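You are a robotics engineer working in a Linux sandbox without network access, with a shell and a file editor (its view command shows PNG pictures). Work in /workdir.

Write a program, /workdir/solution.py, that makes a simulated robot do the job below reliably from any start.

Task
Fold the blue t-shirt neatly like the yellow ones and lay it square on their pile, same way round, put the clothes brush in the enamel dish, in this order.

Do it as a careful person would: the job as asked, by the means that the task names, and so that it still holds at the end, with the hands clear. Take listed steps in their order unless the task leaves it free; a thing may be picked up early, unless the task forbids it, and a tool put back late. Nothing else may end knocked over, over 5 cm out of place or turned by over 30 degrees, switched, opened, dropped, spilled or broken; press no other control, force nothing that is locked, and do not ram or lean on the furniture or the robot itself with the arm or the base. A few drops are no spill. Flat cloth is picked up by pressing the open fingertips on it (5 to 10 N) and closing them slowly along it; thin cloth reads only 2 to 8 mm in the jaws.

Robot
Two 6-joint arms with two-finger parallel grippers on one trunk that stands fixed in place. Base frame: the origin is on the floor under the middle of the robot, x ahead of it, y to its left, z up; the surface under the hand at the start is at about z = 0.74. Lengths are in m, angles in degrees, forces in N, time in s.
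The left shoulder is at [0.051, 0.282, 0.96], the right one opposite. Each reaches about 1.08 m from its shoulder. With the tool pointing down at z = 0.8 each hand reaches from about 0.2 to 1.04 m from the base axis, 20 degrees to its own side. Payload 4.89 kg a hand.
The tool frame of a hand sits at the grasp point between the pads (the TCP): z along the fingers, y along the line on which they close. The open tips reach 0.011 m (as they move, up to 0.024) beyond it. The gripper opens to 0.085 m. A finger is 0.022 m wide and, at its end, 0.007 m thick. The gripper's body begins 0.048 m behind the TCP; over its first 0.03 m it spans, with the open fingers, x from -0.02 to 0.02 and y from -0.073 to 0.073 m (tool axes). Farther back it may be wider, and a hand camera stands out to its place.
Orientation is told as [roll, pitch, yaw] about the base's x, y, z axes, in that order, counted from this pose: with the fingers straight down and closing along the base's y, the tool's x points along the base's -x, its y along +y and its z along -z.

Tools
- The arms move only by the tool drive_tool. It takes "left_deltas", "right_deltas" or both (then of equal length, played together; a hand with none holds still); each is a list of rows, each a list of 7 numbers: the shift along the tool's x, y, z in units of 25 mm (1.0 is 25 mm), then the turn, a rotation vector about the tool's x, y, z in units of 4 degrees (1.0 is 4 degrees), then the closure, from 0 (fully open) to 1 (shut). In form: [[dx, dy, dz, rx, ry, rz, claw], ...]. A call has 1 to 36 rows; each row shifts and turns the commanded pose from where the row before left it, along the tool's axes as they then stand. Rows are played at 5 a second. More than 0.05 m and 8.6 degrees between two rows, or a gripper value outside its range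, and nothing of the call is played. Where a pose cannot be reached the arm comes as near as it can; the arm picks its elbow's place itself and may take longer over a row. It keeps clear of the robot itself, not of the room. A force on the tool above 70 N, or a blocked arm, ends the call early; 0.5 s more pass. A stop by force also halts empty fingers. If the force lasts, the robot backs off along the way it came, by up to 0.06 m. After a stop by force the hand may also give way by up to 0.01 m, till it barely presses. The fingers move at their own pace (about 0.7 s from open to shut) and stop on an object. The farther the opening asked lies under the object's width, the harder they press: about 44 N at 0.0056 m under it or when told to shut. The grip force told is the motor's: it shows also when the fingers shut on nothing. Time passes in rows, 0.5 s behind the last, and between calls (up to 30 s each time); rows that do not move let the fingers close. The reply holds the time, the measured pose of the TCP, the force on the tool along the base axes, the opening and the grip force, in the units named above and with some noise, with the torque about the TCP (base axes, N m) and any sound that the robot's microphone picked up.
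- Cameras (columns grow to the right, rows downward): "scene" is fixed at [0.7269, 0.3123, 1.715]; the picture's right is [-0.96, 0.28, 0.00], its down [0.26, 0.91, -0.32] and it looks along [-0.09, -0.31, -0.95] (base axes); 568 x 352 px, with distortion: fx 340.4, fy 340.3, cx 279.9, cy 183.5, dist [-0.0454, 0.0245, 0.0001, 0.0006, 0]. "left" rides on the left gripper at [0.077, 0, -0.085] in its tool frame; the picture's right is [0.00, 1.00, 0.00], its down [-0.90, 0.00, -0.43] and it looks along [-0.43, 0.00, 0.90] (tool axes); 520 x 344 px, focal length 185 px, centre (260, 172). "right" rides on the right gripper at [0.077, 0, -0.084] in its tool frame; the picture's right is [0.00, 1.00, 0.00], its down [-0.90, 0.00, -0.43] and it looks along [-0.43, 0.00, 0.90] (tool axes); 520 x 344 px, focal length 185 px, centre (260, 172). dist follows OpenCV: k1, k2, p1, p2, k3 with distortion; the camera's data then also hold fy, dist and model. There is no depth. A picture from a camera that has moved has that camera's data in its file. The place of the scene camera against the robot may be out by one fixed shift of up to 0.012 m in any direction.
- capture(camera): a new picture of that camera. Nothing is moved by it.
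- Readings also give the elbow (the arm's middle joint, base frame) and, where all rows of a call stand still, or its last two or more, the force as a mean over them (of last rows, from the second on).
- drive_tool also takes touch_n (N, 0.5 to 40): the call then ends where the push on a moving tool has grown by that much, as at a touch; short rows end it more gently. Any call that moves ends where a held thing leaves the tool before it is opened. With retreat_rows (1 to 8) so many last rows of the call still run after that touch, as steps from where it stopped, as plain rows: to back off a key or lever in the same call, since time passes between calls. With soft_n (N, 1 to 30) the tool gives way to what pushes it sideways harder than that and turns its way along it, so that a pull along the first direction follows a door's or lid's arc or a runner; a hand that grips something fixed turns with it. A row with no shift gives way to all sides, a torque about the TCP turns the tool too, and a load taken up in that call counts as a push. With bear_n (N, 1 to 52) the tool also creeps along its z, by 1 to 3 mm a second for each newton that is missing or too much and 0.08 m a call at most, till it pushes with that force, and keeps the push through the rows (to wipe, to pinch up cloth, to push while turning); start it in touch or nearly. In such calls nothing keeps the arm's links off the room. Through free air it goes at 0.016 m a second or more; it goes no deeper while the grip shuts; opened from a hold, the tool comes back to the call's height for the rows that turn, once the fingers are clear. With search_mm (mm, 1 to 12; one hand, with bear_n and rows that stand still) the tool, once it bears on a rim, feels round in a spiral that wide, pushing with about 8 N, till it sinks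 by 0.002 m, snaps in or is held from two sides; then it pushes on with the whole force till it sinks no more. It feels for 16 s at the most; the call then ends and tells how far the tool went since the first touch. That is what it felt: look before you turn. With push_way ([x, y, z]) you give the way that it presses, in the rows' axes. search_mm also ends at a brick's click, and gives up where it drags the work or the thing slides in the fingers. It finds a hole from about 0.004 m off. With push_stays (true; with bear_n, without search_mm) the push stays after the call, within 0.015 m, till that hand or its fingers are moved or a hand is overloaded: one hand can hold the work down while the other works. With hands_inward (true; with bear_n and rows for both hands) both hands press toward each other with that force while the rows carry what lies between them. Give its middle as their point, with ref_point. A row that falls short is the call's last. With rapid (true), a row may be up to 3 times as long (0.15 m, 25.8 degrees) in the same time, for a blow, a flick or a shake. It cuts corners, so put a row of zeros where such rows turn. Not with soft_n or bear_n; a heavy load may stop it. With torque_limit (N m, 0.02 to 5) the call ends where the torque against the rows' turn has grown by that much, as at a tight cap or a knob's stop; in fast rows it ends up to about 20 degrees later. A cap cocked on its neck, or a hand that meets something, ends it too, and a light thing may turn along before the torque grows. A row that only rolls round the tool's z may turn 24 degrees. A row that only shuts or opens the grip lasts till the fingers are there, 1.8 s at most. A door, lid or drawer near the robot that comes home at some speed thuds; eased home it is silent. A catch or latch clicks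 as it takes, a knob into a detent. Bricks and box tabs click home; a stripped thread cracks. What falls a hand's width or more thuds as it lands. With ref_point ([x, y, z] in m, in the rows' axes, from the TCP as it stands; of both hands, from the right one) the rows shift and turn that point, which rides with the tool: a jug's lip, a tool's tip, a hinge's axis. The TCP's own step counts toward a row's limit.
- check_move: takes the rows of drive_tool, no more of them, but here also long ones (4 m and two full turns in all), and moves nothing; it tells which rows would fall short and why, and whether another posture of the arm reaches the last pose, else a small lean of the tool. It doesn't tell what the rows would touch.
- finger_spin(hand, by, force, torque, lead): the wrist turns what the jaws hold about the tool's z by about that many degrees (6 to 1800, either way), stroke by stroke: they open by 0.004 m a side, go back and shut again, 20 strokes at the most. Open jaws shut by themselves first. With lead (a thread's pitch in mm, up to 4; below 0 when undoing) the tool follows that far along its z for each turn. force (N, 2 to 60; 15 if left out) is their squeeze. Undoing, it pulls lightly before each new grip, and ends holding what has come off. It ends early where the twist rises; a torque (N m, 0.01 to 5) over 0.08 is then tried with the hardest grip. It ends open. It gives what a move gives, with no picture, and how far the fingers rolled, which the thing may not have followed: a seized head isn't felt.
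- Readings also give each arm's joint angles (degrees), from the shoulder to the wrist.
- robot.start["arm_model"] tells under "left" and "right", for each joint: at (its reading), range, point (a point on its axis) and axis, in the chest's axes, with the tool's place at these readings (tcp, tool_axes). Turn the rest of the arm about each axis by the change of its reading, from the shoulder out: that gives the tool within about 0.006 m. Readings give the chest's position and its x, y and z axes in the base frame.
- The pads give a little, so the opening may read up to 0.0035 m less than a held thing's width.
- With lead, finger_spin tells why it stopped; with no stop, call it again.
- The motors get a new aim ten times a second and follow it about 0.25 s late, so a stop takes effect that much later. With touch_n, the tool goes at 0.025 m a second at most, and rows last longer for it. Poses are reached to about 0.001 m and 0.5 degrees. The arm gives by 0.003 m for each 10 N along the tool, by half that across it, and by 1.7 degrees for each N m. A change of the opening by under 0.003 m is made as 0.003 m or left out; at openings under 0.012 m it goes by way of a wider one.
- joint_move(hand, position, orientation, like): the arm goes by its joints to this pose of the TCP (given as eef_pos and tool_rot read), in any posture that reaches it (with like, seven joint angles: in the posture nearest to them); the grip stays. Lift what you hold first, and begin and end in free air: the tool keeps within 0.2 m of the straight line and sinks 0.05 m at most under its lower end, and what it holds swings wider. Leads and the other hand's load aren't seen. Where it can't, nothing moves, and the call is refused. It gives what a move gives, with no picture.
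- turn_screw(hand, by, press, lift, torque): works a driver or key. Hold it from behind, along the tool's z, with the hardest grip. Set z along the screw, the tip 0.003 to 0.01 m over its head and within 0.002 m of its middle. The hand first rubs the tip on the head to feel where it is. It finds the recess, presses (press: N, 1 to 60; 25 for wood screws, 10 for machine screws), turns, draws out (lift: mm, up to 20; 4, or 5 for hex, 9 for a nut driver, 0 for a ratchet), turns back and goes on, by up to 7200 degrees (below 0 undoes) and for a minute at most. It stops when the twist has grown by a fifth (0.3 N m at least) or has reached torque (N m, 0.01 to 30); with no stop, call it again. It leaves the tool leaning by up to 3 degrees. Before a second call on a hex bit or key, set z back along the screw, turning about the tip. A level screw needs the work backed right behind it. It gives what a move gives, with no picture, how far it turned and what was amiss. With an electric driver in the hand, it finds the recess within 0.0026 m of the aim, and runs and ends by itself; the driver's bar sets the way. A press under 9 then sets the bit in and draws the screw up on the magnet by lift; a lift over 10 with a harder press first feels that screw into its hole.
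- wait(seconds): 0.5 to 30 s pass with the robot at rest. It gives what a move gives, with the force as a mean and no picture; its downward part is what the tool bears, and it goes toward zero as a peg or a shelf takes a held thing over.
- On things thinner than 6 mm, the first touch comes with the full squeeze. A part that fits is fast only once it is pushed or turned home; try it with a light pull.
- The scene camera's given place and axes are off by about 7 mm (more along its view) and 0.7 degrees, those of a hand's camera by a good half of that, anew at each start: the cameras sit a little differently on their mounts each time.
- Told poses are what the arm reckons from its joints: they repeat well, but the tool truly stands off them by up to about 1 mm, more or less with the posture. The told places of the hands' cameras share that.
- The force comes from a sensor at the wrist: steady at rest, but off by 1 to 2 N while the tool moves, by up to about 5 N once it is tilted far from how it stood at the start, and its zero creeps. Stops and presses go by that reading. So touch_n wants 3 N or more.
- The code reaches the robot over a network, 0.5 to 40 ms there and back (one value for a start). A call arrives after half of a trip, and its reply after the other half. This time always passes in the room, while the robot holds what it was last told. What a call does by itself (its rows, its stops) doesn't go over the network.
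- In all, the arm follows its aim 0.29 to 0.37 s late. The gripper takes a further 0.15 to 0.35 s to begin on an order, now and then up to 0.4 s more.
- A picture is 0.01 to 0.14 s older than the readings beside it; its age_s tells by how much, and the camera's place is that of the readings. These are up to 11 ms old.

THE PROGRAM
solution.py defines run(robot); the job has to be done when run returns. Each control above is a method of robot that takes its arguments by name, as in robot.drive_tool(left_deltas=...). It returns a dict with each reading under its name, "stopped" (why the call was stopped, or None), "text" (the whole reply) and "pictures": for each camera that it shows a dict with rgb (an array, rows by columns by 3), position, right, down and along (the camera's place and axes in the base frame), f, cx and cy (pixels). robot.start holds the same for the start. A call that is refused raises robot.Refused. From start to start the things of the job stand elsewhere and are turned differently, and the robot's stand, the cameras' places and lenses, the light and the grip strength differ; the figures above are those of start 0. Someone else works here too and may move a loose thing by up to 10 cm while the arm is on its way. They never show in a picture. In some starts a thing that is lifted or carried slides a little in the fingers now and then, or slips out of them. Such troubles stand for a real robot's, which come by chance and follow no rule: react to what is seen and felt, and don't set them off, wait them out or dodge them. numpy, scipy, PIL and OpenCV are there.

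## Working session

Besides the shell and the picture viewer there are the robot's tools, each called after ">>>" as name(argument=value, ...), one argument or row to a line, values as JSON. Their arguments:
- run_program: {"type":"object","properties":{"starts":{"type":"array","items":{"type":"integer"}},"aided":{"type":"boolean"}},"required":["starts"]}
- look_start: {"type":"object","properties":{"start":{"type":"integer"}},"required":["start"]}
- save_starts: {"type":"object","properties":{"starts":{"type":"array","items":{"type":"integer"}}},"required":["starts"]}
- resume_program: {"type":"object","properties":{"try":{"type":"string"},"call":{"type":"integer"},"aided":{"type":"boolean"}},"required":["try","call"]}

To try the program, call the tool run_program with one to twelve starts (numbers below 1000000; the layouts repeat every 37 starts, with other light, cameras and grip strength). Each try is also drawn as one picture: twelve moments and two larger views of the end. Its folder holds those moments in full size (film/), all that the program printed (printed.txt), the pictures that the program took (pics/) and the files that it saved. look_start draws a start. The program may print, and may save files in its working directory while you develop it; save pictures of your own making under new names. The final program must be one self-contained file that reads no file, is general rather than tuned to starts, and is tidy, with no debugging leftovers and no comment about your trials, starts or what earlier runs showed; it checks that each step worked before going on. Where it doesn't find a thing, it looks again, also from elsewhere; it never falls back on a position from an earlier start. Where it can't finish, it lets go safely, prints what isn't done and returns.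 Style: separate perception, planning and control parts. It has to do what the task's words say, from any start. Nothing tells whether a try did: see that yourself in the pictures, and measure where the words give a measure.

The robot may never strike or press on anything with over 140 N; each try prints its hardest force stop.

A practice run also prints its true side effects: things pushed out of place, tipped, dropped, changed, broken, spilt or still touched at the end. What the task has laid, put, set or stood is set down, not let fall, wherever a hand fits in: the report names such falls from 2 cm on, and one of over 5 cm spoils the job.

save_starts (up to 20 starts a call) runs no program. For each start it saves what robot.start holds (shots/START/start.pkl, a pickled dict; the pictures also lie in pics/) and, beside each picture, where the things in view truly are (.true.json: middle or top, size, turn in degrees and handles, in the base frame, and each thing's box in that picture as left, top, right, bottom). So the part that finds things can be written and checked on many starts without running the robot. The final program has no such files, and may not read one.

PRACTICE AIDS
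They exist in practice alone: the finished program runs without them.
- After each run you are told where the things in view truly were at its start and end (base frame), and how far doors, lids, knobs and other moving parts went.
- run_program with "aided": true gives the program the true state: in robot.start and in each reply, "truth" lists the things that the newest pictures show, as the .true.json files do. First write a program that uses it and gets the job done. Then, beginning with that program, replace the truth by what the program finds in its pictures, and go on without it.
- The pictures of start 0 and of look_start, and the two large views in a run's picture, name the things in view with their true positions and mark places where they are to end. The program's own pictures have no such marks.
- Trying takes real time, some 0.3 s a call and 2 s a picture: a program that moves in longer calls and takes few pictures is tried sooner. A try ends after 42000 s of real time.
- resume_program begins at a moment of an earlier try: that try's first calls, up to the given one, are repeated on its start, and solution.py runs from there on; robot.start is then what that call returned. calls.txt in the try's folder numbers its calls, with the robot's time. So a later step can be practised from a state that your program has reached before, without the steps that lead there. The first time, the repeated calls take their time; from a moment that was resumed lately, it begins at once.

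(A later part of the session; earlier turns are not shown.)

```bash
cd /workdir && ls && ls src dev && wc -l src/*.py && cat build.sh && cat src/a_head.py src/b_perc.py
```

```text
__pycache__
build.sh
dev
pics
runs
shots
solution.py
src
start0
view
dev:
bfeat.py
clear.py
e1.py
e2.py
fake.py
geo.py
harness.py
kin.py
last.py
lib0.py
mont.py
pk.py
src_v1
src_v2
stages.py
strip.py
t2.py
t3.py
t_brush.py
t_cal.py
t_moved.py
t_perc.py
t_plan.py

src:
a_head.py
b_perc.py
c_plan.py
d_ctrl.py
e_task.py
   59 src/a_head.py
  367 src/b_perc.py
  209 src/c_plan.py
  184 src/d_ctrl.py
  261 src/e_task.py
 1080 total
#!/bin/bash
cd /workdir
cat src/[a-e]_*.py > solution.py
if [ "$1" = dev ]; then cat dev/harness.py >> solution.py
python3 - "$2" >> solution.py <<'P'
import sys,pickle
V=eval(sys.argv[1] or '{}')
print('_VAR=',{pickle.load(open(f'shots/{s}/start.pkl','rb'))['left_eef_pos'][0]:v for s,v in V.items()})
P
fi
python3 -m py_compile solution.py && wc -l solution.py; date
"""Fold the blue t-shirt, lay it on the pile of yellow ones, put the brush in the dish.

The shirt stays face up throughout. Both hands pinch a fold line and lift it until the flap
hangs; laying the line down again puts the flap underneath. After both sides, the strip is
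lifted by its middle, so that it hangs in half, and is laid out on the pile.
"""
from dataclasses import dataclass, replace

import cv2
import numpy as np
from scipy import ndimage
from scipy.spatial.transform import Rotation

HANDS = ("left", "right")
UP = np.array([0.0, 0.0, 1.0])
TOOL_DOWN = np.diag([-1.0, 1.0, -1.0])

TABLE_Z = 0.74              # first guess; it is then measured by touch
FULL_OPENING = 0.0852
FINGER_HALF_WIDTH = 0.011
TIP_LENGTH = 0.024          # from the TCP to the tips of nearly shut fingers
CAMERA_MOUNT = np.array([0.078, 0.0, -0.083])
BRUSH_SIZE = np.array([0.09, 0.034, 0.03])
DISH_HEIGHT = 0.02


class Unfinished(Exception):
    """A step of the job cannot be carried out."""


def unit(angle):
    return np.array([np.cos(angle), np.sin(angle)])


def wrap(angle, period=2 * np.pi):
    return (angle + period / 2) % period - period / 2


def tool_axes(roll_pitch_yaw):
    return Rotation.from_euler("xyz", roll_pitch_yaw, degrees=True).as_matrix() @ TOOL_DOWN


@dataclass
class Frame:
    """A place and heading on the table: u runs along the heading, v to its left."""
    origin: np.ndarray
    heading: float

    @property
    def axes(self):
        return np.array([unit(self.heading), unit(self.heading + np.pi / 2)])

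    def world(self, u, v):
        return self.origin + np.array([u, v]) @ self.axes

    def local(self, points):
        return (np.asarray(points) - self.origin) @ self.axes.T


# ---------------------------------------------------------------------------- perception

CELL = 0.002
MAP_X = np.arange(0.35, 1.25, CELL)
MAP_Y = np.arange(-0.65, 0.90, CELL)
GRIPPER_IN_PICTURE = np.array([
    (-260, 172), (-260, 150), (-180, 86), (-135, 76), (-84, 22), (-58, 22), (-52, 55), (-74, 112),
    (-60, 128), (-50, 112), (50, 112), (60, 128), (74, 112), (52, 55), (58, 22), (84, 22),
    (135, 76), (180, 86), (260, 150), (260, 172)]) / 185.0


def sample(image, pixels):
    """Values of a one-channel image at (column, row) places."""
    return ndimage.map_coordinates(image, [pixels[..., 1] - 0.5, pixels[..., 0] - 0.5],
                                   order=1, mode="nearest")


def cell_points(mask):
    return np.column_stack([MAP_X[rows], MAP_Y[columns]])


def blobs(mask, least_area):
    """The filled connected parts of a map mask, largest first."""
    mask = cv2.morphologyEx(mask.astype(np.uint8), cv2.MORPH_OPEN, np.ones((3, 3), np.uint8))
    contours = cv2.findContours(mask, cv2.RETR_EXTERNAL, cv2.CHAIN_APPROX_SIMPLE)[0]
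    return [cv2.drawContours(np.zeros_like(mask), [contour], -1, 1, -1) > 0
            for contour in sorted(contours, key=cv2.contourArea, reverse=True)
            if cv2.contourArea(contour) * CELL ** 2 >= least_area]


class View:
    """One picture with its camera."""

    def __init__(self, picture, on_hand, shift=0.0):
        self.rgb = np.asarray(picture["rgb"], np.float32)
        self.on_hand = on_hand
        self.position = np.asarray(picture["position"], float) + shift
        self.axes = np.array([picture["right"], picture["down"], picture["along"]], float)
        self.focal = np.array([picture["f"], picture.get("fy", picture["f"])], float)
        self.centre = np.array([picture["cx"], picture["cy"]], float)
        self.dist = picture.get("dist")
        self.free = np.ones(self.rgb.shape[:2], np.float32)
        if on_hand:
            hidden = GRIPPER_IN_PICTURE * self.focal + self.centre
            cv2.fillPoly(self.free, [hidden.round().astype(np.int32)], 0)

    def project(self, points):
        seen = (np.asarray(points) - self.position) @ self.axes.T
        depth = np.maximum(seen[..., 2], 1e-3)
        x, y = seen[..., 0] / depth, seen[..., 1] / depth
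        if self.dist is not None:
            k1, k2, p1, p2, k3 = self.dist
            r2 = np.minimum(x * x + y * y, 4.0)
            radial = 1 + r2 * (k1 + r2 * (k2 + r2 * k3))
            x, y = (x * radial + 2 * p1 * x * y + p2 * (r2 + 2 * x * x),
                    y * radial + 2 * p2 * x * y + p1 * (r2 + 2 * y * y))
        return np.stack([x, y], -1) * self.focal + self.centre

    def hide_held_brush(self, tip, across):
        corners = [tip + u * np.cross(UP, across) + v * across + w * UP
                   for u in (-0.062, 0.062) for v in (-0.024, 0.024) for w in (-0.008, 0.032)]
        cv2.fillConvexPoly(self.free, cv2.convexHull(self.project(corners).astype(np.int32)), 0)

    def map_of(self, z):
        """The picture as a map of the level plane at height z, and the cells that it shows."""
        x, y = np.meshgrid(MAP_X, MAP_Y, indexing="ij")
        pixels = (self.project(np.stack([x, y, np.full_like(x, z)], -1)) - 0.5).astype(np.float32)
        colours = cv2.remap(self.rgb, pixels, None, cv2.INTER_LINEAR)
        return colours, cv2.remap(self.free, pixels, None, cv2.INTER_LINEAR) > 0.99


def mount_offset(view, axes):
    """How far a hand camera sits off its told place (tool axes), from the open fingertips."""
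    brightness = np.log(cv2.GaussianBlur(view.rgb.max(2), (0, 0), 1.0) + 25)
    x, inner, outer, z = FINGER_HALF_WIDTH, FULL_OPENING / 2, FULL_OPENING / 2 + 0.007, 0.011
    corners = np.array([(x, outer, z), (x, inner, z), (-x, inner, z), (-x, inner, z - 0.025)])
    steps = np.linspace(0.15, 0.85, 6)[:, None]
    to_camera = view.axes @ axes

    def in_picture(points):
        seen = points @ to_camera.T
        return seen[..., :2] / seen[..., 2:] * view.focal + view.centre

    points, normals = [], []
    for side in (1, -1):
        outline = corners * [1, side, 1] - CAMERA_MOUNT
        for a, b in zip(outline, outline[1:]):
            along = in_picture(b) - in_picture(a)
            points.append(a + steps * (b - a))
            normals += [side * np.array([-along[1], along[0]]) / np.hypot(*along)] * len(steps)
    points, normals = np.vstack(points), 1.5 * np.array(normals)

    def contrast(offset):
        pixels = in_picture(points - offset[..., None, :])
        step = sample(brightness, pixels + normals) - sample(brightness, pixels - normals)
        return np.tanh(step / 0.6).mean(-1)

    span = np.linspace(-0.009, 0.009, 15)
    grid = np.stack(np.meshgrid(span, span, span), -1).reshape(-1, 3)
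    best = grid[contrast(grid).argmax()]
    fine = best + grid / 6
    scores = contrast(fine)
    return fine[scores.argmax()] if scores.max() > 0.4 else None


class TopView:
    """A level plane as a camera shows it, with colours told against the table's own."""

    def __init__(self, view, z):
        colours, self.shown = view.map_of(z)
        logs = np.log(colours + 8)
        red, green, blue = np.moveaxis(logs, -1, 0)
        wood = self.shown & (red - green > 0.15) & (green - blue > 0.1) & (green - blue < 0.7)
        if wood.sum() > 100:
            logs -= np.median(logs[wood], axis=0)
        self.red, self.green, self.blue = np.moveaxis(logs, -1, 0)

    def blue_cells(self):
        blueness = self.blue - self.red
        core = (blueness > 1.2) & (self.blue - self.green > 0.55) & (self.blue > -0.3) & self.shown
        core = ndimage.binary_opening(core, iterations=1)
        return ndimage.binary_dilation(core, iterations=3) & (blueness > 0.8) & self.shown

    def yellow_cells(self):
        return (self.green - self.blue > 0.33) & (self.green - self.red > 0.06) & self.shown

    def white_cells(self):
        blueness = self.blue - self.red
        return (blueness > 0.3) & (blueness < 1.1) & (self.red > -0.2) & self.shown

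    def wood_cells(self):
        return ((np.abs(self.green - self.red - 0.04) < 0.13) & (self.red > -0.7)
                & (np.abs(self.blue - self.green + 0.04) < 0.13) & self.shown)

    def pale_wood_cells(self):
        wood = self.wood_cells()
        paleness = np.where(wood, cv2.GaussianBlur(self.green - self.red, (0, 0), 1.0), 0)
        over_table = cv2.morphologyEx(paleness, cv2.MORPH_TOPHAT, np.ones((31, 31), np.uint8))
        return (paleness > 0.015) & (over_table > 0.025)

    def dark_cells(self):
        return (self.red < -0.7) & (self.blue < 0) & self.shown


def fully_shown(mask, shown):
    return not (ndimage.binary_dilation(mask, iterations=2) & ~shown).any()


def fit_line(along, across):
    """Slope and offset of a straight line through most of the points."""
    keep = np.ones(len(along), bool)
    for _ in range(4):
        slope, offset = np.polyfit(along[keep], across[keep], 1)
        error = np.abs(across - slope * along - offset)
        keep = error <= max(np.percentile(error, 70), CELL)
    return slope, offset


def edge_line(along, across, low, high, side):
    """The line fitted to a blob's greatest (side 1) or least (-1) 'across' from low to high."""
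    inside = (along >= low) & (along <= high)
    bins = ((along[inside] - low) / (2 * CELL)).astype(int)
    used = np.unique(bins)
    edge = side * (np.array(ndimage.maximum(side * across[inside], bins, used)) + CELL / 2)
    return fit_line(low + (used + 0.5) * 2 * CELL, edge)


@dataclass
class Thing:
    """A thing on the table; the patch holds the points that it covers, in its own frame."""
    frame: Frame
    patch: np.ndarray
    whole: bool

    @property
    def middle(self):
        return self.frame.origin

    @property
    def points(self):
        return self.frame.origin + self.patch @ self.frame.axes


@dataclass
class Garment(Thing):
    """Its frame lies on the middle of the lower edge and is headed toward the collar."""
    width: float
    length: float

    @property
    def middle(self):
        return self.frame.world(self.length / 2, 0)

    def top_at(self, v):
        u, across = self.patch.T
        near = np.abs(across - v) < 0.006
        return u[near].max() if near.any() else 0.0

    def edge(self, side, share):
        """The left (1) or right (-1) edge as a line v(u), fitted over that share of the length."""
        return np.poly1d(edge_line(*self.patch.T, 0.12 * self.length, share * self.length, side))

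    def beyond(self, line, side):
        """How far it spreads past a line v(u) on that side."""
        u, v = self.patch.T
        return (side * (v - line(u))).max()


def measure_garment(mask, shown, heading, straight):
    """Fit the lower edge, and the sides over the share 'straight' of the length."""
    points = cell_points(mask)
    frame = Frame(points.mean(0), heading)
    for _ in range(3):
        u, v = frame.local(points).T
        low, length = np.percentile(u, 0.2), np.ptp(u)
        left, right = (edge_line(u, v, low + 0.12 * length, low + straight * length, side)
                       for side in (1, -1))
        width = np.polyval(np.subtract(left, right), low + straight * length / 2)
        slope, offset = np.add(left, right) / 2
        centre = slope * low + offset
        foot = np.polyval(edge_line(v, u, centre - 0.35 * width, centre + 0.35 * width, -1), centre)
        frame = Frame(frame.world(foot, slope * foot + offset), frame.heading + np.arctan(slope))
    patch = frame.local(points)
    return Garment(frame, patch, fully_shown(mask, shown), width, np.percentile(patch[:, 0], 99.9) + CELL)


def box_of(mask):
    """Middle, side lengths and heading (of the first side) of the least box round a mask."""
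    centre, size, angle = cv2.minAreaRect(cell_points(mask).astype(np.float32))
    return np.array(centre), np.array(size) + CELL, np.radians(angle)


def open_heading(mask):
    """The way from hem to collar of a spread shirt: along its mirror line, toward the sleeves."""
    points = cell_points(mask)[::5]
    points -= points.mean(0)
    centre = cell_points(mask).mean(0)

    def symmetry(angle):
        normal = unit(angle + np.pi / 2)
        mirrored = centre + points - 2 * np.outer(points @ normal, normal)
        cells = (mirrored - [MAP_X[0], MAP_Y[0]]) / CELL
        return ndimage.map_coordinates(mask.astype(np.uint8), cells.T, order=0).mean()

    heading = max(np.radians(np.arange(-90, 90, 2.0)), key=symmetry)
    u, v = Frame(np.zeros(2), heading).local(points).T
    return heading if np.ptp(v[u > 0]) > np.ptp(v[u < -0.05]) else heading + np.pi


def find_shirt(view, z, heading=None):
    top = TopView(view, z)
    found = blobs(top.blue_cells(), 0.012)
    if not found:
        return None
    heading = open_heading(found[0]) if heading is None else heading
    return measure_garment(found[0], top.shown, heading, 0.5)


def find_pile(view, z):
    """The top folded shirt; its collar end is the one whose edge is not straight."""
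    top = TopView(view, z)
    found = blobs(top.yellow_cells(), 0.012)
    if not found:
        return None
    _, size, angle = box_of(found[0])
    heading = angle if size[0] > size[1] else angle + np.pi / 2
    ways = [measure_garment(found[0], top.shown, heading + turn, 0.8) for turn in (0, np.pi)]

    def collar_dip(pile):
        tips = [max(pile.top_at(side * v) for v in (0.04, 0.05, 0.06)) for side in (1, -1)]
        return np.mean(tips) - pile.top_at(0)

    return max(ways, key=collar_dip)


def find_dish(view, z):
    """The white, square, hand-sized thing whose rim is at this height."""
    top = TopView(view, z)
    for mask in blobs(top.white_cells(), 0.009):
        centre, size, angle = box_of(mask)
        if 0.11 < size.min() and size.max() < 0.17 and mask.sum() * CELL ** 2 > 0.85 * size.prod():
            frame = Frame(centre, angle)
            return Thing(frame, frame.local(cell_points(mask)), fully_shown(mask, top.shown))
    return None


def mean_under(image, patch, poses):
    """The mean of a map under a patch, for each of the patch's poses (x, y, heading)."""
    cos, sin = np.cos(poses[:, 2:]), np.sin(poses[:, 2:])
    x = poses[:, :1] + cos * patch[:, 0] - sin * patch[:, 1] - MAP_X[0]
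    y = poses[:, 1:2] + sin * patch[:, 0] + cos * patch[:, 1] - MAP_Y[0]
    return ndimage.map_coordinates(image, [x / CELL, y / CELL], np.float32, order=1).mean(1)


def best_frame(score, poses, spans):
    """Search around the best of the poses in ever smaller spans. Gives the frame and its score."""
    steps = np.linspace(-1, 1, 9)
    nudges = np.stack(np.meshgrid(steps, steps, steps), -1).reshape(-1, 3)
    for shift, turn in spans:
        poses = poses[score(poses).argmax()] + nudges * [shift, shift, turn]
    scores = score(poses)
    return Frame(poses[scores.argmax(), :2], poses[scores.argmax(), 2]), scores.max()


def brush_patches():
    """Sample points on the brush's back: its face, and just inside and outside each edge."""
    half_length, half_width = BRUSH_SIZE[:2] / 2
    along, across = np.linspace(-0.036, 0.036, 10), np.linspace(-0.01, 0.01, 4)
    face = np.stack(np.meshgrid(along, across), -1).reshape(-1, 2)
    edges = []
    for side in (1, -1):
        edges.append([np.column_stack([along, np.full(10, side * (half_width + gap))])
                      for gap in (-0.003, 0.003)])
        edges.append([np.column_stack([np.full(4, side * (half_length + gap)), across])
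                      for gap in (-0.003, 0.003)])
    return face, edges


def find_brush(view, z):
    """The brush's back: an oblong of pale wood, of its size, with an edge on all four sides."""
    top = TopView(view, z)
    pale = top.pale_wood_cells().astype(np.float32)
    colours = [(top.red + top.green) / 2, 3 * (top.green - top.red), top.blue - top.green]
    face, edges = brush_patches()

    def score(poses):
        steps = [[mean_under(colour, inner, poses) - mean_under(colour, outer, poses)
                  for inner, outer in edges] for colour in colours]
        sharpness = np.tanh(np.linalg.norm(steps, axis=0) / 0.3)
        return (sharpness.mean(0) + sharpness.min(0)) / 2 - 2 * (1 - mean_under(pale, face, poses))

    seeds = cell_points(cv2.blur(pale, (11, 11)) > 0.9)[::3]
    if not len(seeds):
        return None
    headings = np.radians(np.arange(0, 180, 10))
    poses = np.column_stack([np.repeat(seeds, len(headings), 0), np.tile(headings, len(seeds))])
    frame, likeness = best_frame(score, poses, [(0.004, 0.12), (0.001, 0.03)])
    return Thing(frame, face, True) if likeness > 0.5 else None


def has_moved(thing, tops):
    """Whether wood now shows well inside the outline that the thing had."""
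    wood = np.any([top.wood_cells() for top in tops], axis=0)
    covered = np.zeros_like(wood)
    cells = np.round((thing.points - [MAP_X[0], MAP_Y[0]]) / CELL).astype(int)
    covered[tuple(np.clip(cells, 0, np.array(wood.shape) - 1).T)] = True
    inner = ndimage.binary_erosion(ndimage.binary_closing(covered), iterations=5)
    return bool(blobs(wood & inner, 0.0004))


def follow(thing, tops, own_cells):
    """The thing at the place where it now lies, from views in which it is partly hidden."""
    wood = np.any([top.wood_cells() for top in tops], axis=0)
    evidence = np.where(wood, -2.0, np.any([own_cells(top) for top in tops], axis=0))
    patch = thing.patch[::len(thing.patch) // 600]
    wider = 1.5 * patch - 0.5 * patch.mean(0)
    before = np.append(thing.frame.origin, thing.frame.heading)

    def score(poses):
        return (mean_under(evidence, patch, poses) - mean_under(evidence.clip(0), wider, poses)
                - np.linalg.norm((poses - before) * [0.3, 0.3, 0.03], axis=1))

    frame, _ = best_frame(score, before[None], [(0.11, 0.6), (0.03, 0.3), (0.012, 0.1), (0.004, 0.03)])
    return replace(thing, frame=frame)
```

```bash
cd /workdir && cat src/c_plan.py src/d_ctrl.py
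```

```text
# ------------------------------------------------------------------------------ planning

PINCH_OPENING = 0.045
CLOTH = 0.002               # height of pressed cloth over what it lies on
FOLD_FALL = 0.016           # how far past the fingertips a pinched fold falls when let go
SIZE_ALLOWANCE = 0.008      # the rounded edges of a folded shirt that don't show from above
TAPER = {1: 0.017, -1: 0.011}       # by side; hanging sleeves widen the collar end again
DRAG = {1: 0.015, -1: 0.03}         # a fold is drawn this far outward to pull it smooth
GRIP_INSET = 0.057          # from the strip's edge: deep enough to hold the flap's free edge
LEAST_HALF_SPAN = 0.03      # keeps the grippers apart when they lean away from each other
HALF_LEAN = 15
LAY_PITCH = 30
TUCK = 'new'
HEM_EXTRA = 0.001
LIFT_STEP = 0.025


@dataclass
class Pose:
    position: np.ndarray
    axes: np.ndarray

    @property
    def tip(self):
        """The middle of the fingertips, at the height of their lowest corner."""
        low = FINGER_HALF_WIDTH * abs(self.axes[2, 0])
        return self.position + TIP_LENGTH * self.axes[:, 2] - low * UP

    @staticmethod
    def at_tip(place, z, axes):
        return Pose(np.append(place, z) - Pose(np.zeros(3), axes).tip, axes)

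    def shifted(self, shift):
        return Pose(self.position + shift, self.axes)


def hand_axes(yaw, *leans):
    """Fingers down, turned by yaw, then swung in turn by each (toward heading, degrees)."""
    axes = Rotation.from_rotvec(yaw * UP).as_matrix() @ TOOL_DOWN
    for toward, degrees in leans:
        hinge = np.append(unit(toward - np.pi / 2), 0)
        axes = Rotation.from_rotvec(np.radians(degrees) * hinge).as_matrix() @ axes
    return axes


class Reach:
    """Tells from the arm's model whether a pose leaves the elbow comfortably bent."""

    def __init__(self, model, chest):
        points, axes = np.array(model["point"]), np.array(model["axis"])
        in_plane = points - np.outer(points @ axes[1], axes[1])
        self.shoulder = points[0] + chest
        self.span = 0.985 * (np.linalg.norm(in_plane[3] - in_plane[1])
                             + np.linalg.norm(in_plane[4] - in_plane[3]))
        self.side_step = (points[5] - points[0]) @ axes[1]
        self.wrist = abs((points[6] - points[5]) @ axes[5])
        self.hand = abs((np.array(model["tcp"]) - points[5]) @ axes[6])

    def spare(self, pose):
        wrist = pose.position - self.hand * pose.axes[:, 2] - self.shoulder
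        bearing = (np.arctan2(wrist[1], wrist[0])
                   - np.arcsin(np.clip(self.side_step / np.hypot(*wrist[:2]), -1, 1)))
        normal = np.append(unit(bearing + np.pi / 2), 0)
        link = np.cross(pose.axes[:, 2], normal)
        forearm_end = wrist - self.side_step * normal - self.wrist * link / np.linalg.norm(link)
        return self.span - np.linalg.norm(forearm_end)

    def first_within(self, paths):
        """The first of these paths that is in reach all along, or None."""
        spares = [min(self.spare(pose) for pose in path) for path in paths]
        best = next((i for i, spare in enumerate(spares) if spare >= 0), int(np.argmax(spares)))
        return paths[best] if spares[best] > -0.012 else None

    def bearing(self, place):
        return np.arctan2(*(place - self.shoulder[:2])[::-1])

    def look_pose(self, place, z):
        """A pose from which the hand's camera has the place in the clear part of its picture."""
        outward = self.bearing(place)
        for back in np.arange(0, 1, 0.03):
            lean = np.clip(160 * (back - 0.06), 0, 20)
            pose = Pose(np.append(place - back * unit(outward), z), hand_axes(0.0, (outward, lean)))
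            if self.spare(pose) >= 0:
                break
        return pose

    def rest_pose(self, z):
        outside = np.sign(self.shoulder[1]) * 0.15
        return Pose(np.append(self.shoulder[:2] + [0.5, outside], z), hand_axes(0.0))

    def sweep(self):
        """Places that together cover the table in front of this arm."""
        outside = np.sign(self.shoulder[1])
        return [self.shoulder[:2] + [ahead, outside * across]
                for across in (0.0, -0.22, 0.25) for ahead in (0.6, 0.85)]


@dataclass
class Fold:
    """Each hand's poses: pressed on the cloth, pinched, just raised, then lifted and laid."""
    paths: dict
    lift_end: int

    def part(self, first, last=None):
        return {hand: path[first:last] for hand, path in self.paths.items()}

    def over(self, index, height):
        return {hand: [path[index].shifted(height * UP)] for hand, path in self.paths.items()}


def half_widths(shirt, pile):
    """For each side, how far from the shirt's middle it is to be folded, along the length."""
    half = (pile.width + SIZE_ALLOWANCE) / 2
    return {side: np.poly1d([-taper / shirt.length, half + HEM_EXTRA]) for side, taper in TAPER.items()}


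def plan_side_fold(reach, shirt, side, line, flap, table_z):
    """Ways to tuck under what lies beyond the line v(u) on one side; the flap is that long."""
    gather = PINCH_OPENING / 2
    lift = flap - gather + 0.005
    drag = DRAG[side]
    down = {'old': [(0.75, 0.8), (0.25, 0.3)], 'new': [(0.82, 0.75), (0.42, 0.3), (0.16, 0.12)]}[TUCK]
    inward_and_up = [(0, 0), (gather, 0), (gather + 0.005, 0.02),
                     (gather + 0.35 * lift, 0.52 * lift), (gather + 0.85 * lift, lift),
                     *[(gather + a * lift, h * lift) for a, h in down],
                     (gather - 0.003 - drag, 0.012)]
    heading = shirt.frame.heading + np.arctan(line[1])

    def path(hand, u, least_lean):
        frame = Frame(shirt.frame.world(u, line(u) + side * 0.003), heading)
        return reach[hand].first_within([
            [Pose.at_tip(frame.world(0, -side * inward), table_z + CLOTH + up,
                         hand_axes(heading, (heading, lean))) for inward, up in inward_and_up]
            for lean in range(least_lean, 41, 5)])

    shoulder = shirt.top_at(line(shirt.length) + side * 0.01) - 0.03
    return [Fold({"left": path("left", shoulder, far), "right": path("right", 0.02, near)}, 5)
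            for far, near in ((25, 0), (25, 15), (35, 10))]


def plan_half_fold(reach, strip, pile, table_z, pile_z):
    """Ways to lift the strip by the line across its middle and lay it out on the pile."""
    edges = {side: strip.edge(side, 0.9) for side in (1, -1)}
    shoulder = min(strip.top_at(edges[side](strip.length) - side * 0.012) for side in edges)
    line = min(strip.length - pile.length - 1.5 * SIZE_ALLOWANCE, shoulder / 2 + 0.004)
    half_span = max((edges[1] - edges[-1])(line) / 2 - GRIP_INSET, LEAST_HALF_SPAN)
    middle = (edges[1] + edges[-1]) / 2
    lying = Frame(strip.frame.world(0, middle(0)), strip.frame.heading + np.arctan(middle[1]))
    gather = PINCH_OPENING / 2
    hang = strip.length - line - gather
    clear = pile_z + hang + 0.02
    floor = table_z + CLOTH
    end = FOLD_FALL - SIZE_ALLOWANCE / 2
    # frame, u, height, share of the hand's pitch toward the collar
    stations = [(lying, line, floor, 0), (lying, line + gather, floor, 0),
                (lying, line + gather + 0.005, floor + 0.02, 0),
                (lying, line + gather + 0.03, floor + 0.12, 0.4),
                (lying, line + gather + 0.03, clear, 1),
                (pile.frame, end + hang + 0.015, clear, 1),
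                (pile.frame, end + 0.5 * hang, pile_z + 0.5 * hang, 1),
                (pile.frame, end, pile_z + 0.018, 1)]

    def path(side, lean):
        return [Pose.at_tip(frame.world(u, side * half_span), z,
                            hand_axes(frame.heading - side * np.pi / 2,
                                      (frame.heading - side * np.pi / 2, lean),
                                      (frame.heading, share * LAY_PITCH)))
                for frame, u, z, share in stations]

    return [Fold({hand: reach[hand].first_within([path(side, lean) for lean in range(least, 41, 5)])
                  for hand, side in zip(HANDS, (1, -1))}, 6) for least in (HALF_LEAN, HALF_LEAN + 5)]


def way_around(start, goal, pile):
    """The place at which a carry from start to goal bends to keep clear of the pile."""
    share = np.clip((pile.middle - start) @ (goal - start) / max(np.sum((goal - start) ** 2), 1e-9), 0.3, 0.7)
    away = start + share * (goal - start) - pile.middle
    return pile.middle + away * max(1, 0.26 / np.linalg.norm(away))


def plan_brush_carry(reach, brush, goal, pile, table_z):
    """Poses that hold the brush level: gripped, lifted, half way, over the goal and at it."""
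    # A leaning hand lowers its camera, which has to pass over the pile.
    most_lean = 15 if np.linalg.norm(goal.origin - pile.middle) < 0.28 else 35

    def yaw_at(frame):
        bearing = reach.bearing(frame.origin)
        return bearing + wrap(frame.heading - bearing, np.pi)

    first, last = yaw_at(brush.frame), yaw_at(goal)
    stations = [(brush.middle, first, 0), (brush.middle, first, 0.025),
                (way_around(brush.middle, goal.origin, pile), last, DISH_HEIGHT + 0.018),
                (goal.origin, last, DISH_HEIGHT + 0.018), (goal.origin, last, 0)]
    return reach.first_within([[Pose.at_tip(place, table_z + 0.003 + up, hand_axes(yaw, (yaw, lean)))
                                for place, yaw, up in stations] for lean in range(0, most_lean + 1, 5)])


def overhang(packet, pile):
    """How far the packet's edges lie outside the pile's: foot, right, collar end, left."""
    points = pile.frame.local(packet.points)
    low, high = np.percentile(points, [0.1, 99.9], axis=0)
    corner = np.array([0, -pile.width / 2])
    return np.append(corner - low, high - corner - [pile.length, pile.width]) - SIZE_ALLOWANCE / 2


def lies_in(brush, dish):
    return np.abs(dish.frame.local(brush.points)).max() < np.abs(dish.patch).max() - 0.012


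# ------------------------------------------------------------------------------- control

FREE_STEP = 0.045           # metres a row
CARRY_STEP = 0.025
TURN_STEP = np.radians(8.0)
GIVE = 0.0003               # metres that the arm yields along the tool for each newton
PINCH_FORCE = 9.0
CLOTH_IN_JAWS = 0.0015


def rows_through(start, steps):
    """The rows that lead a hand from its start through (pose, opening) steps."""
    rows = []
    for pose, opening in steps:
        shift = start.axes.T @ (pose.position - start.position) / 0.025
        turn = Rotation.from_matrix(start.axes.T @ pose.axes).as_rotvec(degrees=True) / 4
        rows.append([*map(float, (*shift, *turn, np.clip(1 - opening / FULL_OPENING, 0, 1)))])
        start = pose
    return rows


class Arms:
    """Both arms, moved through poses in the base frame."""

    def __init__(self, robot):
        self.robot = robot
        self.state = robot.start
        self.opening = {hand: self.width(hand) for hand in HANDS}

    def pose(self, hand):
        return Pose(np.array(self.state[hand + "_eef_pos"], float),
                    tool_axes(self.state[hand + "_tool_rot"]))

    def width(self, hand):
        return self.state[hand + "_grip_width"]

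    def commanded(self, hand):
        """The pose that the next rows count from: under a push it lies beyond the measured one."""
        pose = self.pose(hand)
        push = -np.array(self.state[hand + "_force"]) @ pose.axes[:, 2]
        return pose.shifted(GIVE * push * pose.axes[:, 2]) if push > 4 else pose

    def is_at(self, hand, pose):
        now = self.pose(hand)
        return (np.linalg.norm(now.position - pose.position) < 0.008
                and np.abs(now.axes - pose.axes).max() < 0.05)

    def can_follow(self, paths):
        rows = {hand + "_deltas": rows_through(self.pose(hand), [(pose, PINCH_OPENING) for pose in path])
                for hand, path in paths.items()}
        return "short" not in self.robot.check_move(**rows)["text"]

    def play(self, steps, starts=None, **options):
        """Play for each hand as many (pose, opening), a row each. Tells whether none was stopped."""
        for first in range(0, max(map(len, steps.values())), 36):
            rows = {}
            for hand in steps:
                start = starts[hand] if starts and not first else self.commanded(hand)
                rows[hand + "_deltas"] = rows_through(start, steps[hand][first:first + 36])
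                self.opening[hand] = steps[hand][-1][1]
            self.state = self.robot.drive_tool(**rows, **options)
            if self.state["stopped"]:
                return False
        return True

    def move(self, paths, step=FREE_STEP, opening=None, **options):
        """Lead the hands in step through their lists of poses. Tells whether they arrived."""
        last = {hand: self.commanded(hand) for hand in paths}
        steps = {hand: [] for hand in paths}
        for leg in range(max(map(len, paths.values()))):
            goals = {hand: path[min(leg, len(path) - 1)] for hand, path in paths.items()}
            shifts = {hand: goals[hand].position - last[hand].position for hand in paths}
            turns = {hand: Rotation.from_matrix(last[hand].axes.T @ goals[hand].axes).as_rotvec()
                     for hand in paths}
            count = int(np.ceil(max(1, *(np.linalg.norm(s) / step for s in shifts.values()),
                                    *(np.linalg.norm(t) / TURN_STEP for t in turns.values()))))
            for hand in paths:
                for share in np.arange(1, count + 1) / count:
                    axes = last[hand].axes @ Rotation.from_rotvec(share * turns[hand]).as_matrix()
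                    steps[hand].append((Pose(last[hand].position + share * shifts[hand], axes),
                                        self.opening[hand] if opening is None else opening))
            last = goals
        return self.play(steps, **options) and all(self.is_at(hand, last[hand]) for hand in paths)

    def go(self, paths, opening):
        """Move empty hands through free air; if they hinder each other, one after the other."""
        paths = {hand: path for hand, path in paths.items()
                 if not self.is_at(hand, path[-1]) or abs(self.opening[hand] - opening) > 0.002}
        if not paths or self.move(paths, opening=opening):
            return
        for hand in 2 * list(paths):
            if not self.is_at(hand, paths[hand][-1]):
                self.move({hand: paths[hand][-1:]}, opening=opening)
        if not all(self.is_at(hand, path[-1]) for hand, path in paths.items()):
            raise Unfinished("an arm did not get to its place")

    def set_opening(self, hands, opening, rows=2):
        self.play({hand: [(self.commanded(hand), opening)] * rows for hand in hands})

    def rise(self, hands, height):
        self.move({hand: [self.pose(hand).shifted(height * UP)] for hand in hands})

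    def touch_down(self, hands, lowest, force=4.0):
        """Lower the fingertips toward a height till they meet something. Tells whether they did."""
        depth = min(self.pose(hand).tip[2] for hand in hands) - lowest
        self.move({hand: [self.pose(hand).shifted(-depth * UP)] for hand in hands}, 0.005, touch_n=force)
        return bool(self.state["stopped"])

    def feel_height(self, hand, place, guess):
        """The height of what lies at a place, by touch."""
        self.go({hand: [Pose.at_tip(place, guess + 0.03, hand_axes(0.0))]}, 0.02)
        if not self.touch_down([hand], guess - 0.04, 3.0):
            raise Unfinished("nothing was felt where a surface was seen")
        height = self.pose(hand).tip[2]
        self.rise([hand], 0.1)
        return height

    def pinch(self, paths):
        """Press the open fingertips on the cloth and shut them slowly, each hand along its path."""
        steps, starts = {}, {hand: self.pose(hand) for hand in paths}
        for hand, (pressed, pinched) in paths.items():
            shift = pinched.position - pressed.position
            steps[hand] = [(starts[hand].shifted(share * shift), (1 - share) * PINCH_OPENING)
                           for share in (0, 0, 0, 0.15, 0.3, 0.45, 0.6, 0.75, 0.9, 1, 1)]
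        self.play(steps, starts, bear_n=PINCH_FORCE)

    def carry_cloth(self, paths, step=CARRY_STEP):
        """Tells whether both hands arrived with the cloth still in their jaws."""
        return self.move(paths, step) and all(self.width(hand) >= CLOTH_IN_JAWS for hand in paths)

    def holds_brush(self, hand):
        return abs(self.width(hand) - BRUSH_SIZE[1]) < 0.008

    def let_go(self, hands, opening):
        """Open a little and draw the fingers out along themselves, then upward."""
        self.set_opening(hands, opening)
        paths = {}
        for hand in hands:
            back = self.pose(hand).shifted(-0.03 * self.pose(hand).axes[:, 2])
            paths[hand] = [back, back.shifted(0.07 * UP)]
        self.move(paths, step=0.035)


class Eyes:
    """Takes pictures, and corrects the place of each hand's camera by its fingertips."""

    def __init__(self, robot, arms, reach):
        self.robot, self.arms, self.reach = robot, arms, reach
        self.offsets = {hand: [] for hand in HANDS}

    def view(self, camera):
        picture = self.robot.capture(camera=camera)["pictures"][camera]
        if camera not in HANDS:
            return View(picture, on_hand=False)
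        axes, offsets = self.arms.pose(camera).axes, self.offsets[camera]
        if self.arms.width(camera) > FULL_OPENING - 0.001 and len(offsets) < 3:
            offset = mount_offset(View(picture, on_hand=True), axes)
            offsets += [] if offset is None else [offset]
        shift = axes @ np.median(offsets, axis=0) if offsets else 0.0
        return View(picture, on_hand=True, shift=shift)

    def places_to_look(self, hand, find, known):
        if known:
            yield known.middle
        for camera in ("scene", *HANDS):
            seen = find(self.view(camera))
            if seen:
                yield seen.middle
        yield from self.reach[hand].sweep()

    def locate(self, hand, find, known, z):
        """Look at a thing from height z right over it, searching for it if need be."""
        for place in self.places_to_look(hand, find, known):
            for _ in range(3):
                self.arms.go({hand: [self.reach[hand].look_pose(place, z)]}, FULL_OPENING)
                thing = find(self.view(hand))
                if not thing or np.linalg.norm(thing.middle - place) < (0.1 if thing.whole else 0.03):
                    break
                place = thing.middle
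            if thing:
                return thing
        return None
```

```bash
cd /workdir && cat src/e_task.py
```

```text
# ---------------------------------------------------------------------------------- task

ATTEMPTS = 3
SHIRT_LOOK = 0.39           # heights of the hand over what it looks at
PILE_LOOK = 0.26
BRUSH_LOOK = 0.22
REST_HEIGHT = 0.3
EDGE_TOLERANCE = 0.025


def needed(thing, name):
    if thing is None:
        raise Unfinished(f"the {name} was not found")
    return thing


class Job:
    """The steps of the job, and what is known of the things at present."""

    def __init__(self, robot):
        chest = np.array(robot.start["chest position"])
        self.reach = {hand: Reach(robot.start["arm_model"][hand], chest) for hand in HANDS}
        self.arms = Arms(robot)
        self.eyes = Eyes(robot, self.arms, self.reach)
        self.table_z = TABLE_Z
        self.pile_z = TABLE_Z + 0.04
        self.shirt = self.pile = self.dish = self.brush = None
        self.shirt_heading = self.free_spot = None

    # -- looking

    def see_shirt(self, view):
        return find_shirt(view, self.table_z + 0.004, self.shirt_heading)

    def see_pile(self, view):
        return find_pile(view, self.pile_z - 0.011)

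    def see_packet(self, view):
        return find_shirt(view, self.pile_z + 0.015, self.pile.frame.heading)

    def see_dish(self, view):
        return find_dish(view, self.table_z + DISH_HEIGHT)

    def see_brush(self, view):
        return find_brush(view, self.table_z + BRUSH_SIZE[2] - 0.002)

    def hand_tops(self, z):
        return [TopView(self.eyes.view(hand), z) for hand in HANDS]

    def look_at_cloth(self):
        heights = {"left": self.table_z + SHIRT_LOOK, "right": self.pile_z + PILE_LOOK}
        if self.shirt and self.pile:
            self.arms.go({hand: [self.reach[hand].look_pose(thing.middle, heights[hand])]
                          for hand, thing in zip(HANDS, (self.shirt, self.pile))}, FULL_OPENING)
        self.pile = needed(self.eyes.locate("right", self.see_pile, self.pile, heights["right"]), "pile")
        self.shirt = needed(self.eyes.locate("left", self.see_shirt, self.shirt, heights["left"]), "shirt")
        self.shirt_heading = self.shirt.frame.heading

    def survey(self):
        scene = self.eyes.view("scene")
        self.shirt, self.pile, self.brush = self.see_shirt(scene), self.see_pile(scene), self.see_brush(scene)
        self.look_at_cloth()
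        self.pile_z = self.arms.feel_height("right", self.pile.middle, self.pile_z)
        self.table_z = self.arms.feel_height("left", self.shirt.middle, self.table_z) - CLOTH
        self.look_at_cloth()
        self.free_spot = self.shirt.frame.world(0.13, -0.04)

    def rest(self, hands):
        self.arms.go({hand: [self.reach[hand].rest_pose(self.table_z + REST_HEIGHT)] for hand in hands},
                     FULL_OPENING)

    # -- the shirt

    def first_free(self, folds):
        for fold in folds:
            if all(fold.paths.values()):
                hover = fold.over(0, 0.08)
                if self.arms.can_follow({hand: hover[hand] + fold.paths[hand] for hand in HANDS}):
                    return fold
        raise Unfinished("the hands cannot reach the fold together")

    def take_up(self, plan):
        """Pinch the shirt with both hands and raise it a little. Gives the fold that is begun."""
        for attempt in range(2 * ATTEMPTS):
            fold = self.first_free(plan())
            self.arms.go(fold.over(0, 0.08), PINCH_OPENING)
            if attempt >= ATTEMPTS or not has_moved(self.shirt, self.hand_tops(self.table_z + 0.004)):
                self.arms.move(fold.over(0, 0.004), step=0.04)
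                self.arms.pinch(fold.part(0, 2))
                if self.arms.carry_cloth(fold.part(2, 3)):
                    return fold
                self.arms.move(fold.over(1, 0.008))
                self.arms.let_go(HANDS, 0.025)
            self.look_at_cloth()
        raise Unfinished("the shirt could not be picked up")

    def fold_side(self, side, keep, straight, flap):
        """Tuck one side under, leaving the width keep(u) from the other side's straight edge."""
        def line():
            return self.shirt.edge(-side, straight) + side * keep

        for _ in range(ATTEMPTS):
            fold = self.take_up(lambda: plan_side_fold(self.reach, self.shirt, side, line(), flap, self.table_z))
            self.arms.carry_cloth(fold.part(3, fold.lift_end))
            self.arms.carry_cloth(fold.part(fold.lift_end), 0.02)
            self.arms.let_go(HANDS, 0.025)
            self.look_at_cloth()
            if self.shirt.beyond(line(), side) < EDGE_TOLERANCE:
                return
        raise Unfinished("a side of the shirt did not stay tucked under")

    def fold_sides(self):
        half = half_widths(self.shirt, self.pile)
        flap = {side: self.shirt.beyond(side * half[side], side) for side in half}
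        self.fold_side(-1, half[-1] + self.shirt.width / 2, 0.5, flap[-1])
        self.fold_side(1, half[-1] + half[1], 0.9, flap[1])

    def plan_half_fold(self):
        return plan_half_fold(self.reach, self.shirt, self.pile, self.table_z, self.pile_z)

    def lay_on_pile(self):
        fold = self.take_up(self.plan_half_fold)
        if not self.arms.carry_cloth(fold.part(3, fold.lift_end), LIFT_STEP):
            raise Unfinished("the shirt did not arrive over the pile in both hands")
        tops = self.hand_tops(self.pile_z - 0.011)
        if has_moved(self.pile, tops):
            self.pile = follow(self.pile, tops, TopView.yellow_cells)
            fold = self.plan_half_fold()[0]
            needed(all(fold.paths.values()) or None, "way to the pile")
            self.arms.carry_cloth(fold.part(fold.lift_end - 1, fold.lift_end))
        self.arms.carry_cloth(fold.part(fold.lift_end), 0.02)
        self.arms.let_go(HANDS, 0.025)
        self.check_packet()

    def check_packet(self):
        self.rest(["left"])
        self.shirt = needed(self.eyes.locate("right", self.see_packet, self.pile, self.pile_z + PILE_LOOK),
                            "folded shirt")
        error = np.abs(overhang(self.shirt, self.pile)).max()
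        if error > 2 * EDGE_TOLERANCE:
            raise Unfinished("the shirt does not lie folded on the pile")
        if error > EDGE_TOLERANCE:
            print(f"Not done well: an edge of the shirt is {100 * error:.1f} cm off the pile's.")

    # -- the brush

    def make_room_for(self, hand):
        self.rest([other for other in HANDS if other != hand])

    def locate_brush(self):
        on_left = not self.brush or self.brush.middle[1] > self.free_spot[1] + 0.05
        for hand in HANDS if on_left else HANDS[::-1]:
            self.make_room_for(hand)
            brush = self.eyes.locate(hand, self.see_brush, self.brush, self.table_z + BRUSH_LOOK)
            if brush:
                return brush
        raise Unfinished("the brush was not found")

    def locate_dish(self):
        self.make_room_for("right")
        return needed(self.eyes.locate("right", self.see_dish, self.dish, self.table_z + PILE_LOOK), "dish")

    def plan_carry(self, hand, goal):
        return plan_brush_carry(self.reach[hand], self.brush, goal, self.pile, self.table_z)

    def dish_goal(self):
        return Frame(self.dish.middle, wrap(self.dish.frame.heading, np.pi / 2))

    def grip_brush(self, hand, goal):
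        """Come down over the brush, look again and grip it. Gives the way on to the goal."""
        path = self.plan_carry(hand, goal)
        if not path:
            raise Unfinished("the brush is out of reach")
        self.arms.go({hand: [path[0].shifted(0.12 * UP), path[0].shifted(0.06 * UP)]}, FULL_OPENING)
        before, self.brush = self.brush, self.see_brush(self.eyes.view(hand)) or self.brush
        if self.brush is before or np.linalg.norm(self.brush.middle - before.middle) > 0.015:
            self.arms.rise([hand], 0.06)
            return None
        path = self.plan_carry(hand, goal) or path
        self.arms.move({hand: [path[0].shifted(0.04 * UP)]}, opening=0.065)
        if self.arms.touch_down([hand], path[0].tip[2], 6.0):
            self.arms.rise([hand], 0.003)
        if self.arms.pose(hand).tip[2] < self.table_z + BRUSH_SIZE[2] - 0.003:
            self.arms.set_opening([hand], 0.0, 3)
            if self.arms.holds_brush(hand):
                higher = self.arms.pose(hand).tip[2] - path[0].tip[2]
                return [pose.shifted(higher * UP) for pose in path[1:-1]]
        self.arms.let_go([hand], 0.065)
        return None

    def carry_brush(self, hand, path):
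        """Tells whether the brush is still in the hand, and notes where it was last felt."""
        arrived = self.arms.move({hand: path}, step=0.035)
        self.brush = replace(self.brush, frame=Frame(self.arms.pose(hand).tip[:2], 0.0))
        return arrived and self.arms.holds_brush(hand)

    def carry_to_dish(self, hand, path):
        """Carry the brush over the dish, and after it if it is not where it was seen."""
        for _ in range(ATTEMPTS):
            if not self.carry_brush(hand, path):
                return
            view, pose = self.eyes.view(hand), self.arms.pose(hand)
            view.hide_held_brush(pose.tip, pose.axes[:, 1])
            dish = follow(self.dish, [TopView(view, self.table_z + DISH_HEIGHT)], TopView.white_cells)
            if np.linalg.norm(dish.middle - self.dish.middle) < 0.018:
                return
            self.dish = dish
            path = [Pose.at_tip(dish.middle, path[-1].tip[2], path[-1].axes)]

    def move_brush(self):
        """Take the brush to the dish or, where no hand reaches both, to where the other hand can."""
        direct = [hand for hand in HANDS if self.plan_carry(hand, self.dish_goal())]
        hand = direct[-1] if direct else "left"
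        self.make_room_for(hand)
        path = self.grip_brush(hand, self.dish_goal() if direct else Frame(self.free_spot, 0.0))
        if path:
            (self.carry_to_dish if direct else self.carry_brush)(hand, path)
            if self.arms.holds_brush(hand):
                self.arms.touch_down([hand], self.table_z - 0.005)
            self.arms.let_go([hand], 0.055)

    def put_brush_in_dish(self):
        self.dish = self.locate_dish()
        for _ in range(4 * ATTEMPTS):
            self.brush = self.locate_brush()
            if np.linalg.norm(self.brush.middle - self.dish.middle) < 0.2:
                self.dish = self.locate_dish()
                if lies_in(self.brush, self.dish):
                    return
            self.move_brush()
        raise Unfinished("the brush did not get into the dish")

    # -- the end

    def withdraw(self):
        """Set down what a hand still holds, and take both hands clear."""
        shut = [hand for hand in HANDS if self.arms.opening[hand] == 0]
        if shut:
            self.arms.touch_down(shut, self.table_z + 0.002)
            self.arms.let_go(shut, 0.05)
        lowest = min(self.arms.pose(hand).tip[2] for hand in HANDS)
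        if lowest < self.pile_z + 0.08:
            self.arms.rise(HANDS, self.pile_z + 0.08 - lowest)
        self.rest(HANDS)


def run(robot):
    job = Job(robot)
    steps = [("find the things", job.survey), ("fold the shirt's sides", job.fold_sides),
             ("lay the shirt folded on the pile", job.lay_on_pile),
             ("put the brush in the dish", job.put_brush_in_dish)]
    try:
        while steps:
            steps[0][1]()
            steps.pop(0)
    except (Unfinished, robot.Refused) as trouble:
        print(f"Stopped, as {trouble}. Not done: {'; '.join(name for name, _ in steps)}.")
    try:
        job.withdraw()
    except (Unfinished, robot.Refused) as trouble:
        print(f"The hands are not at rest, as {trouble}.")
```

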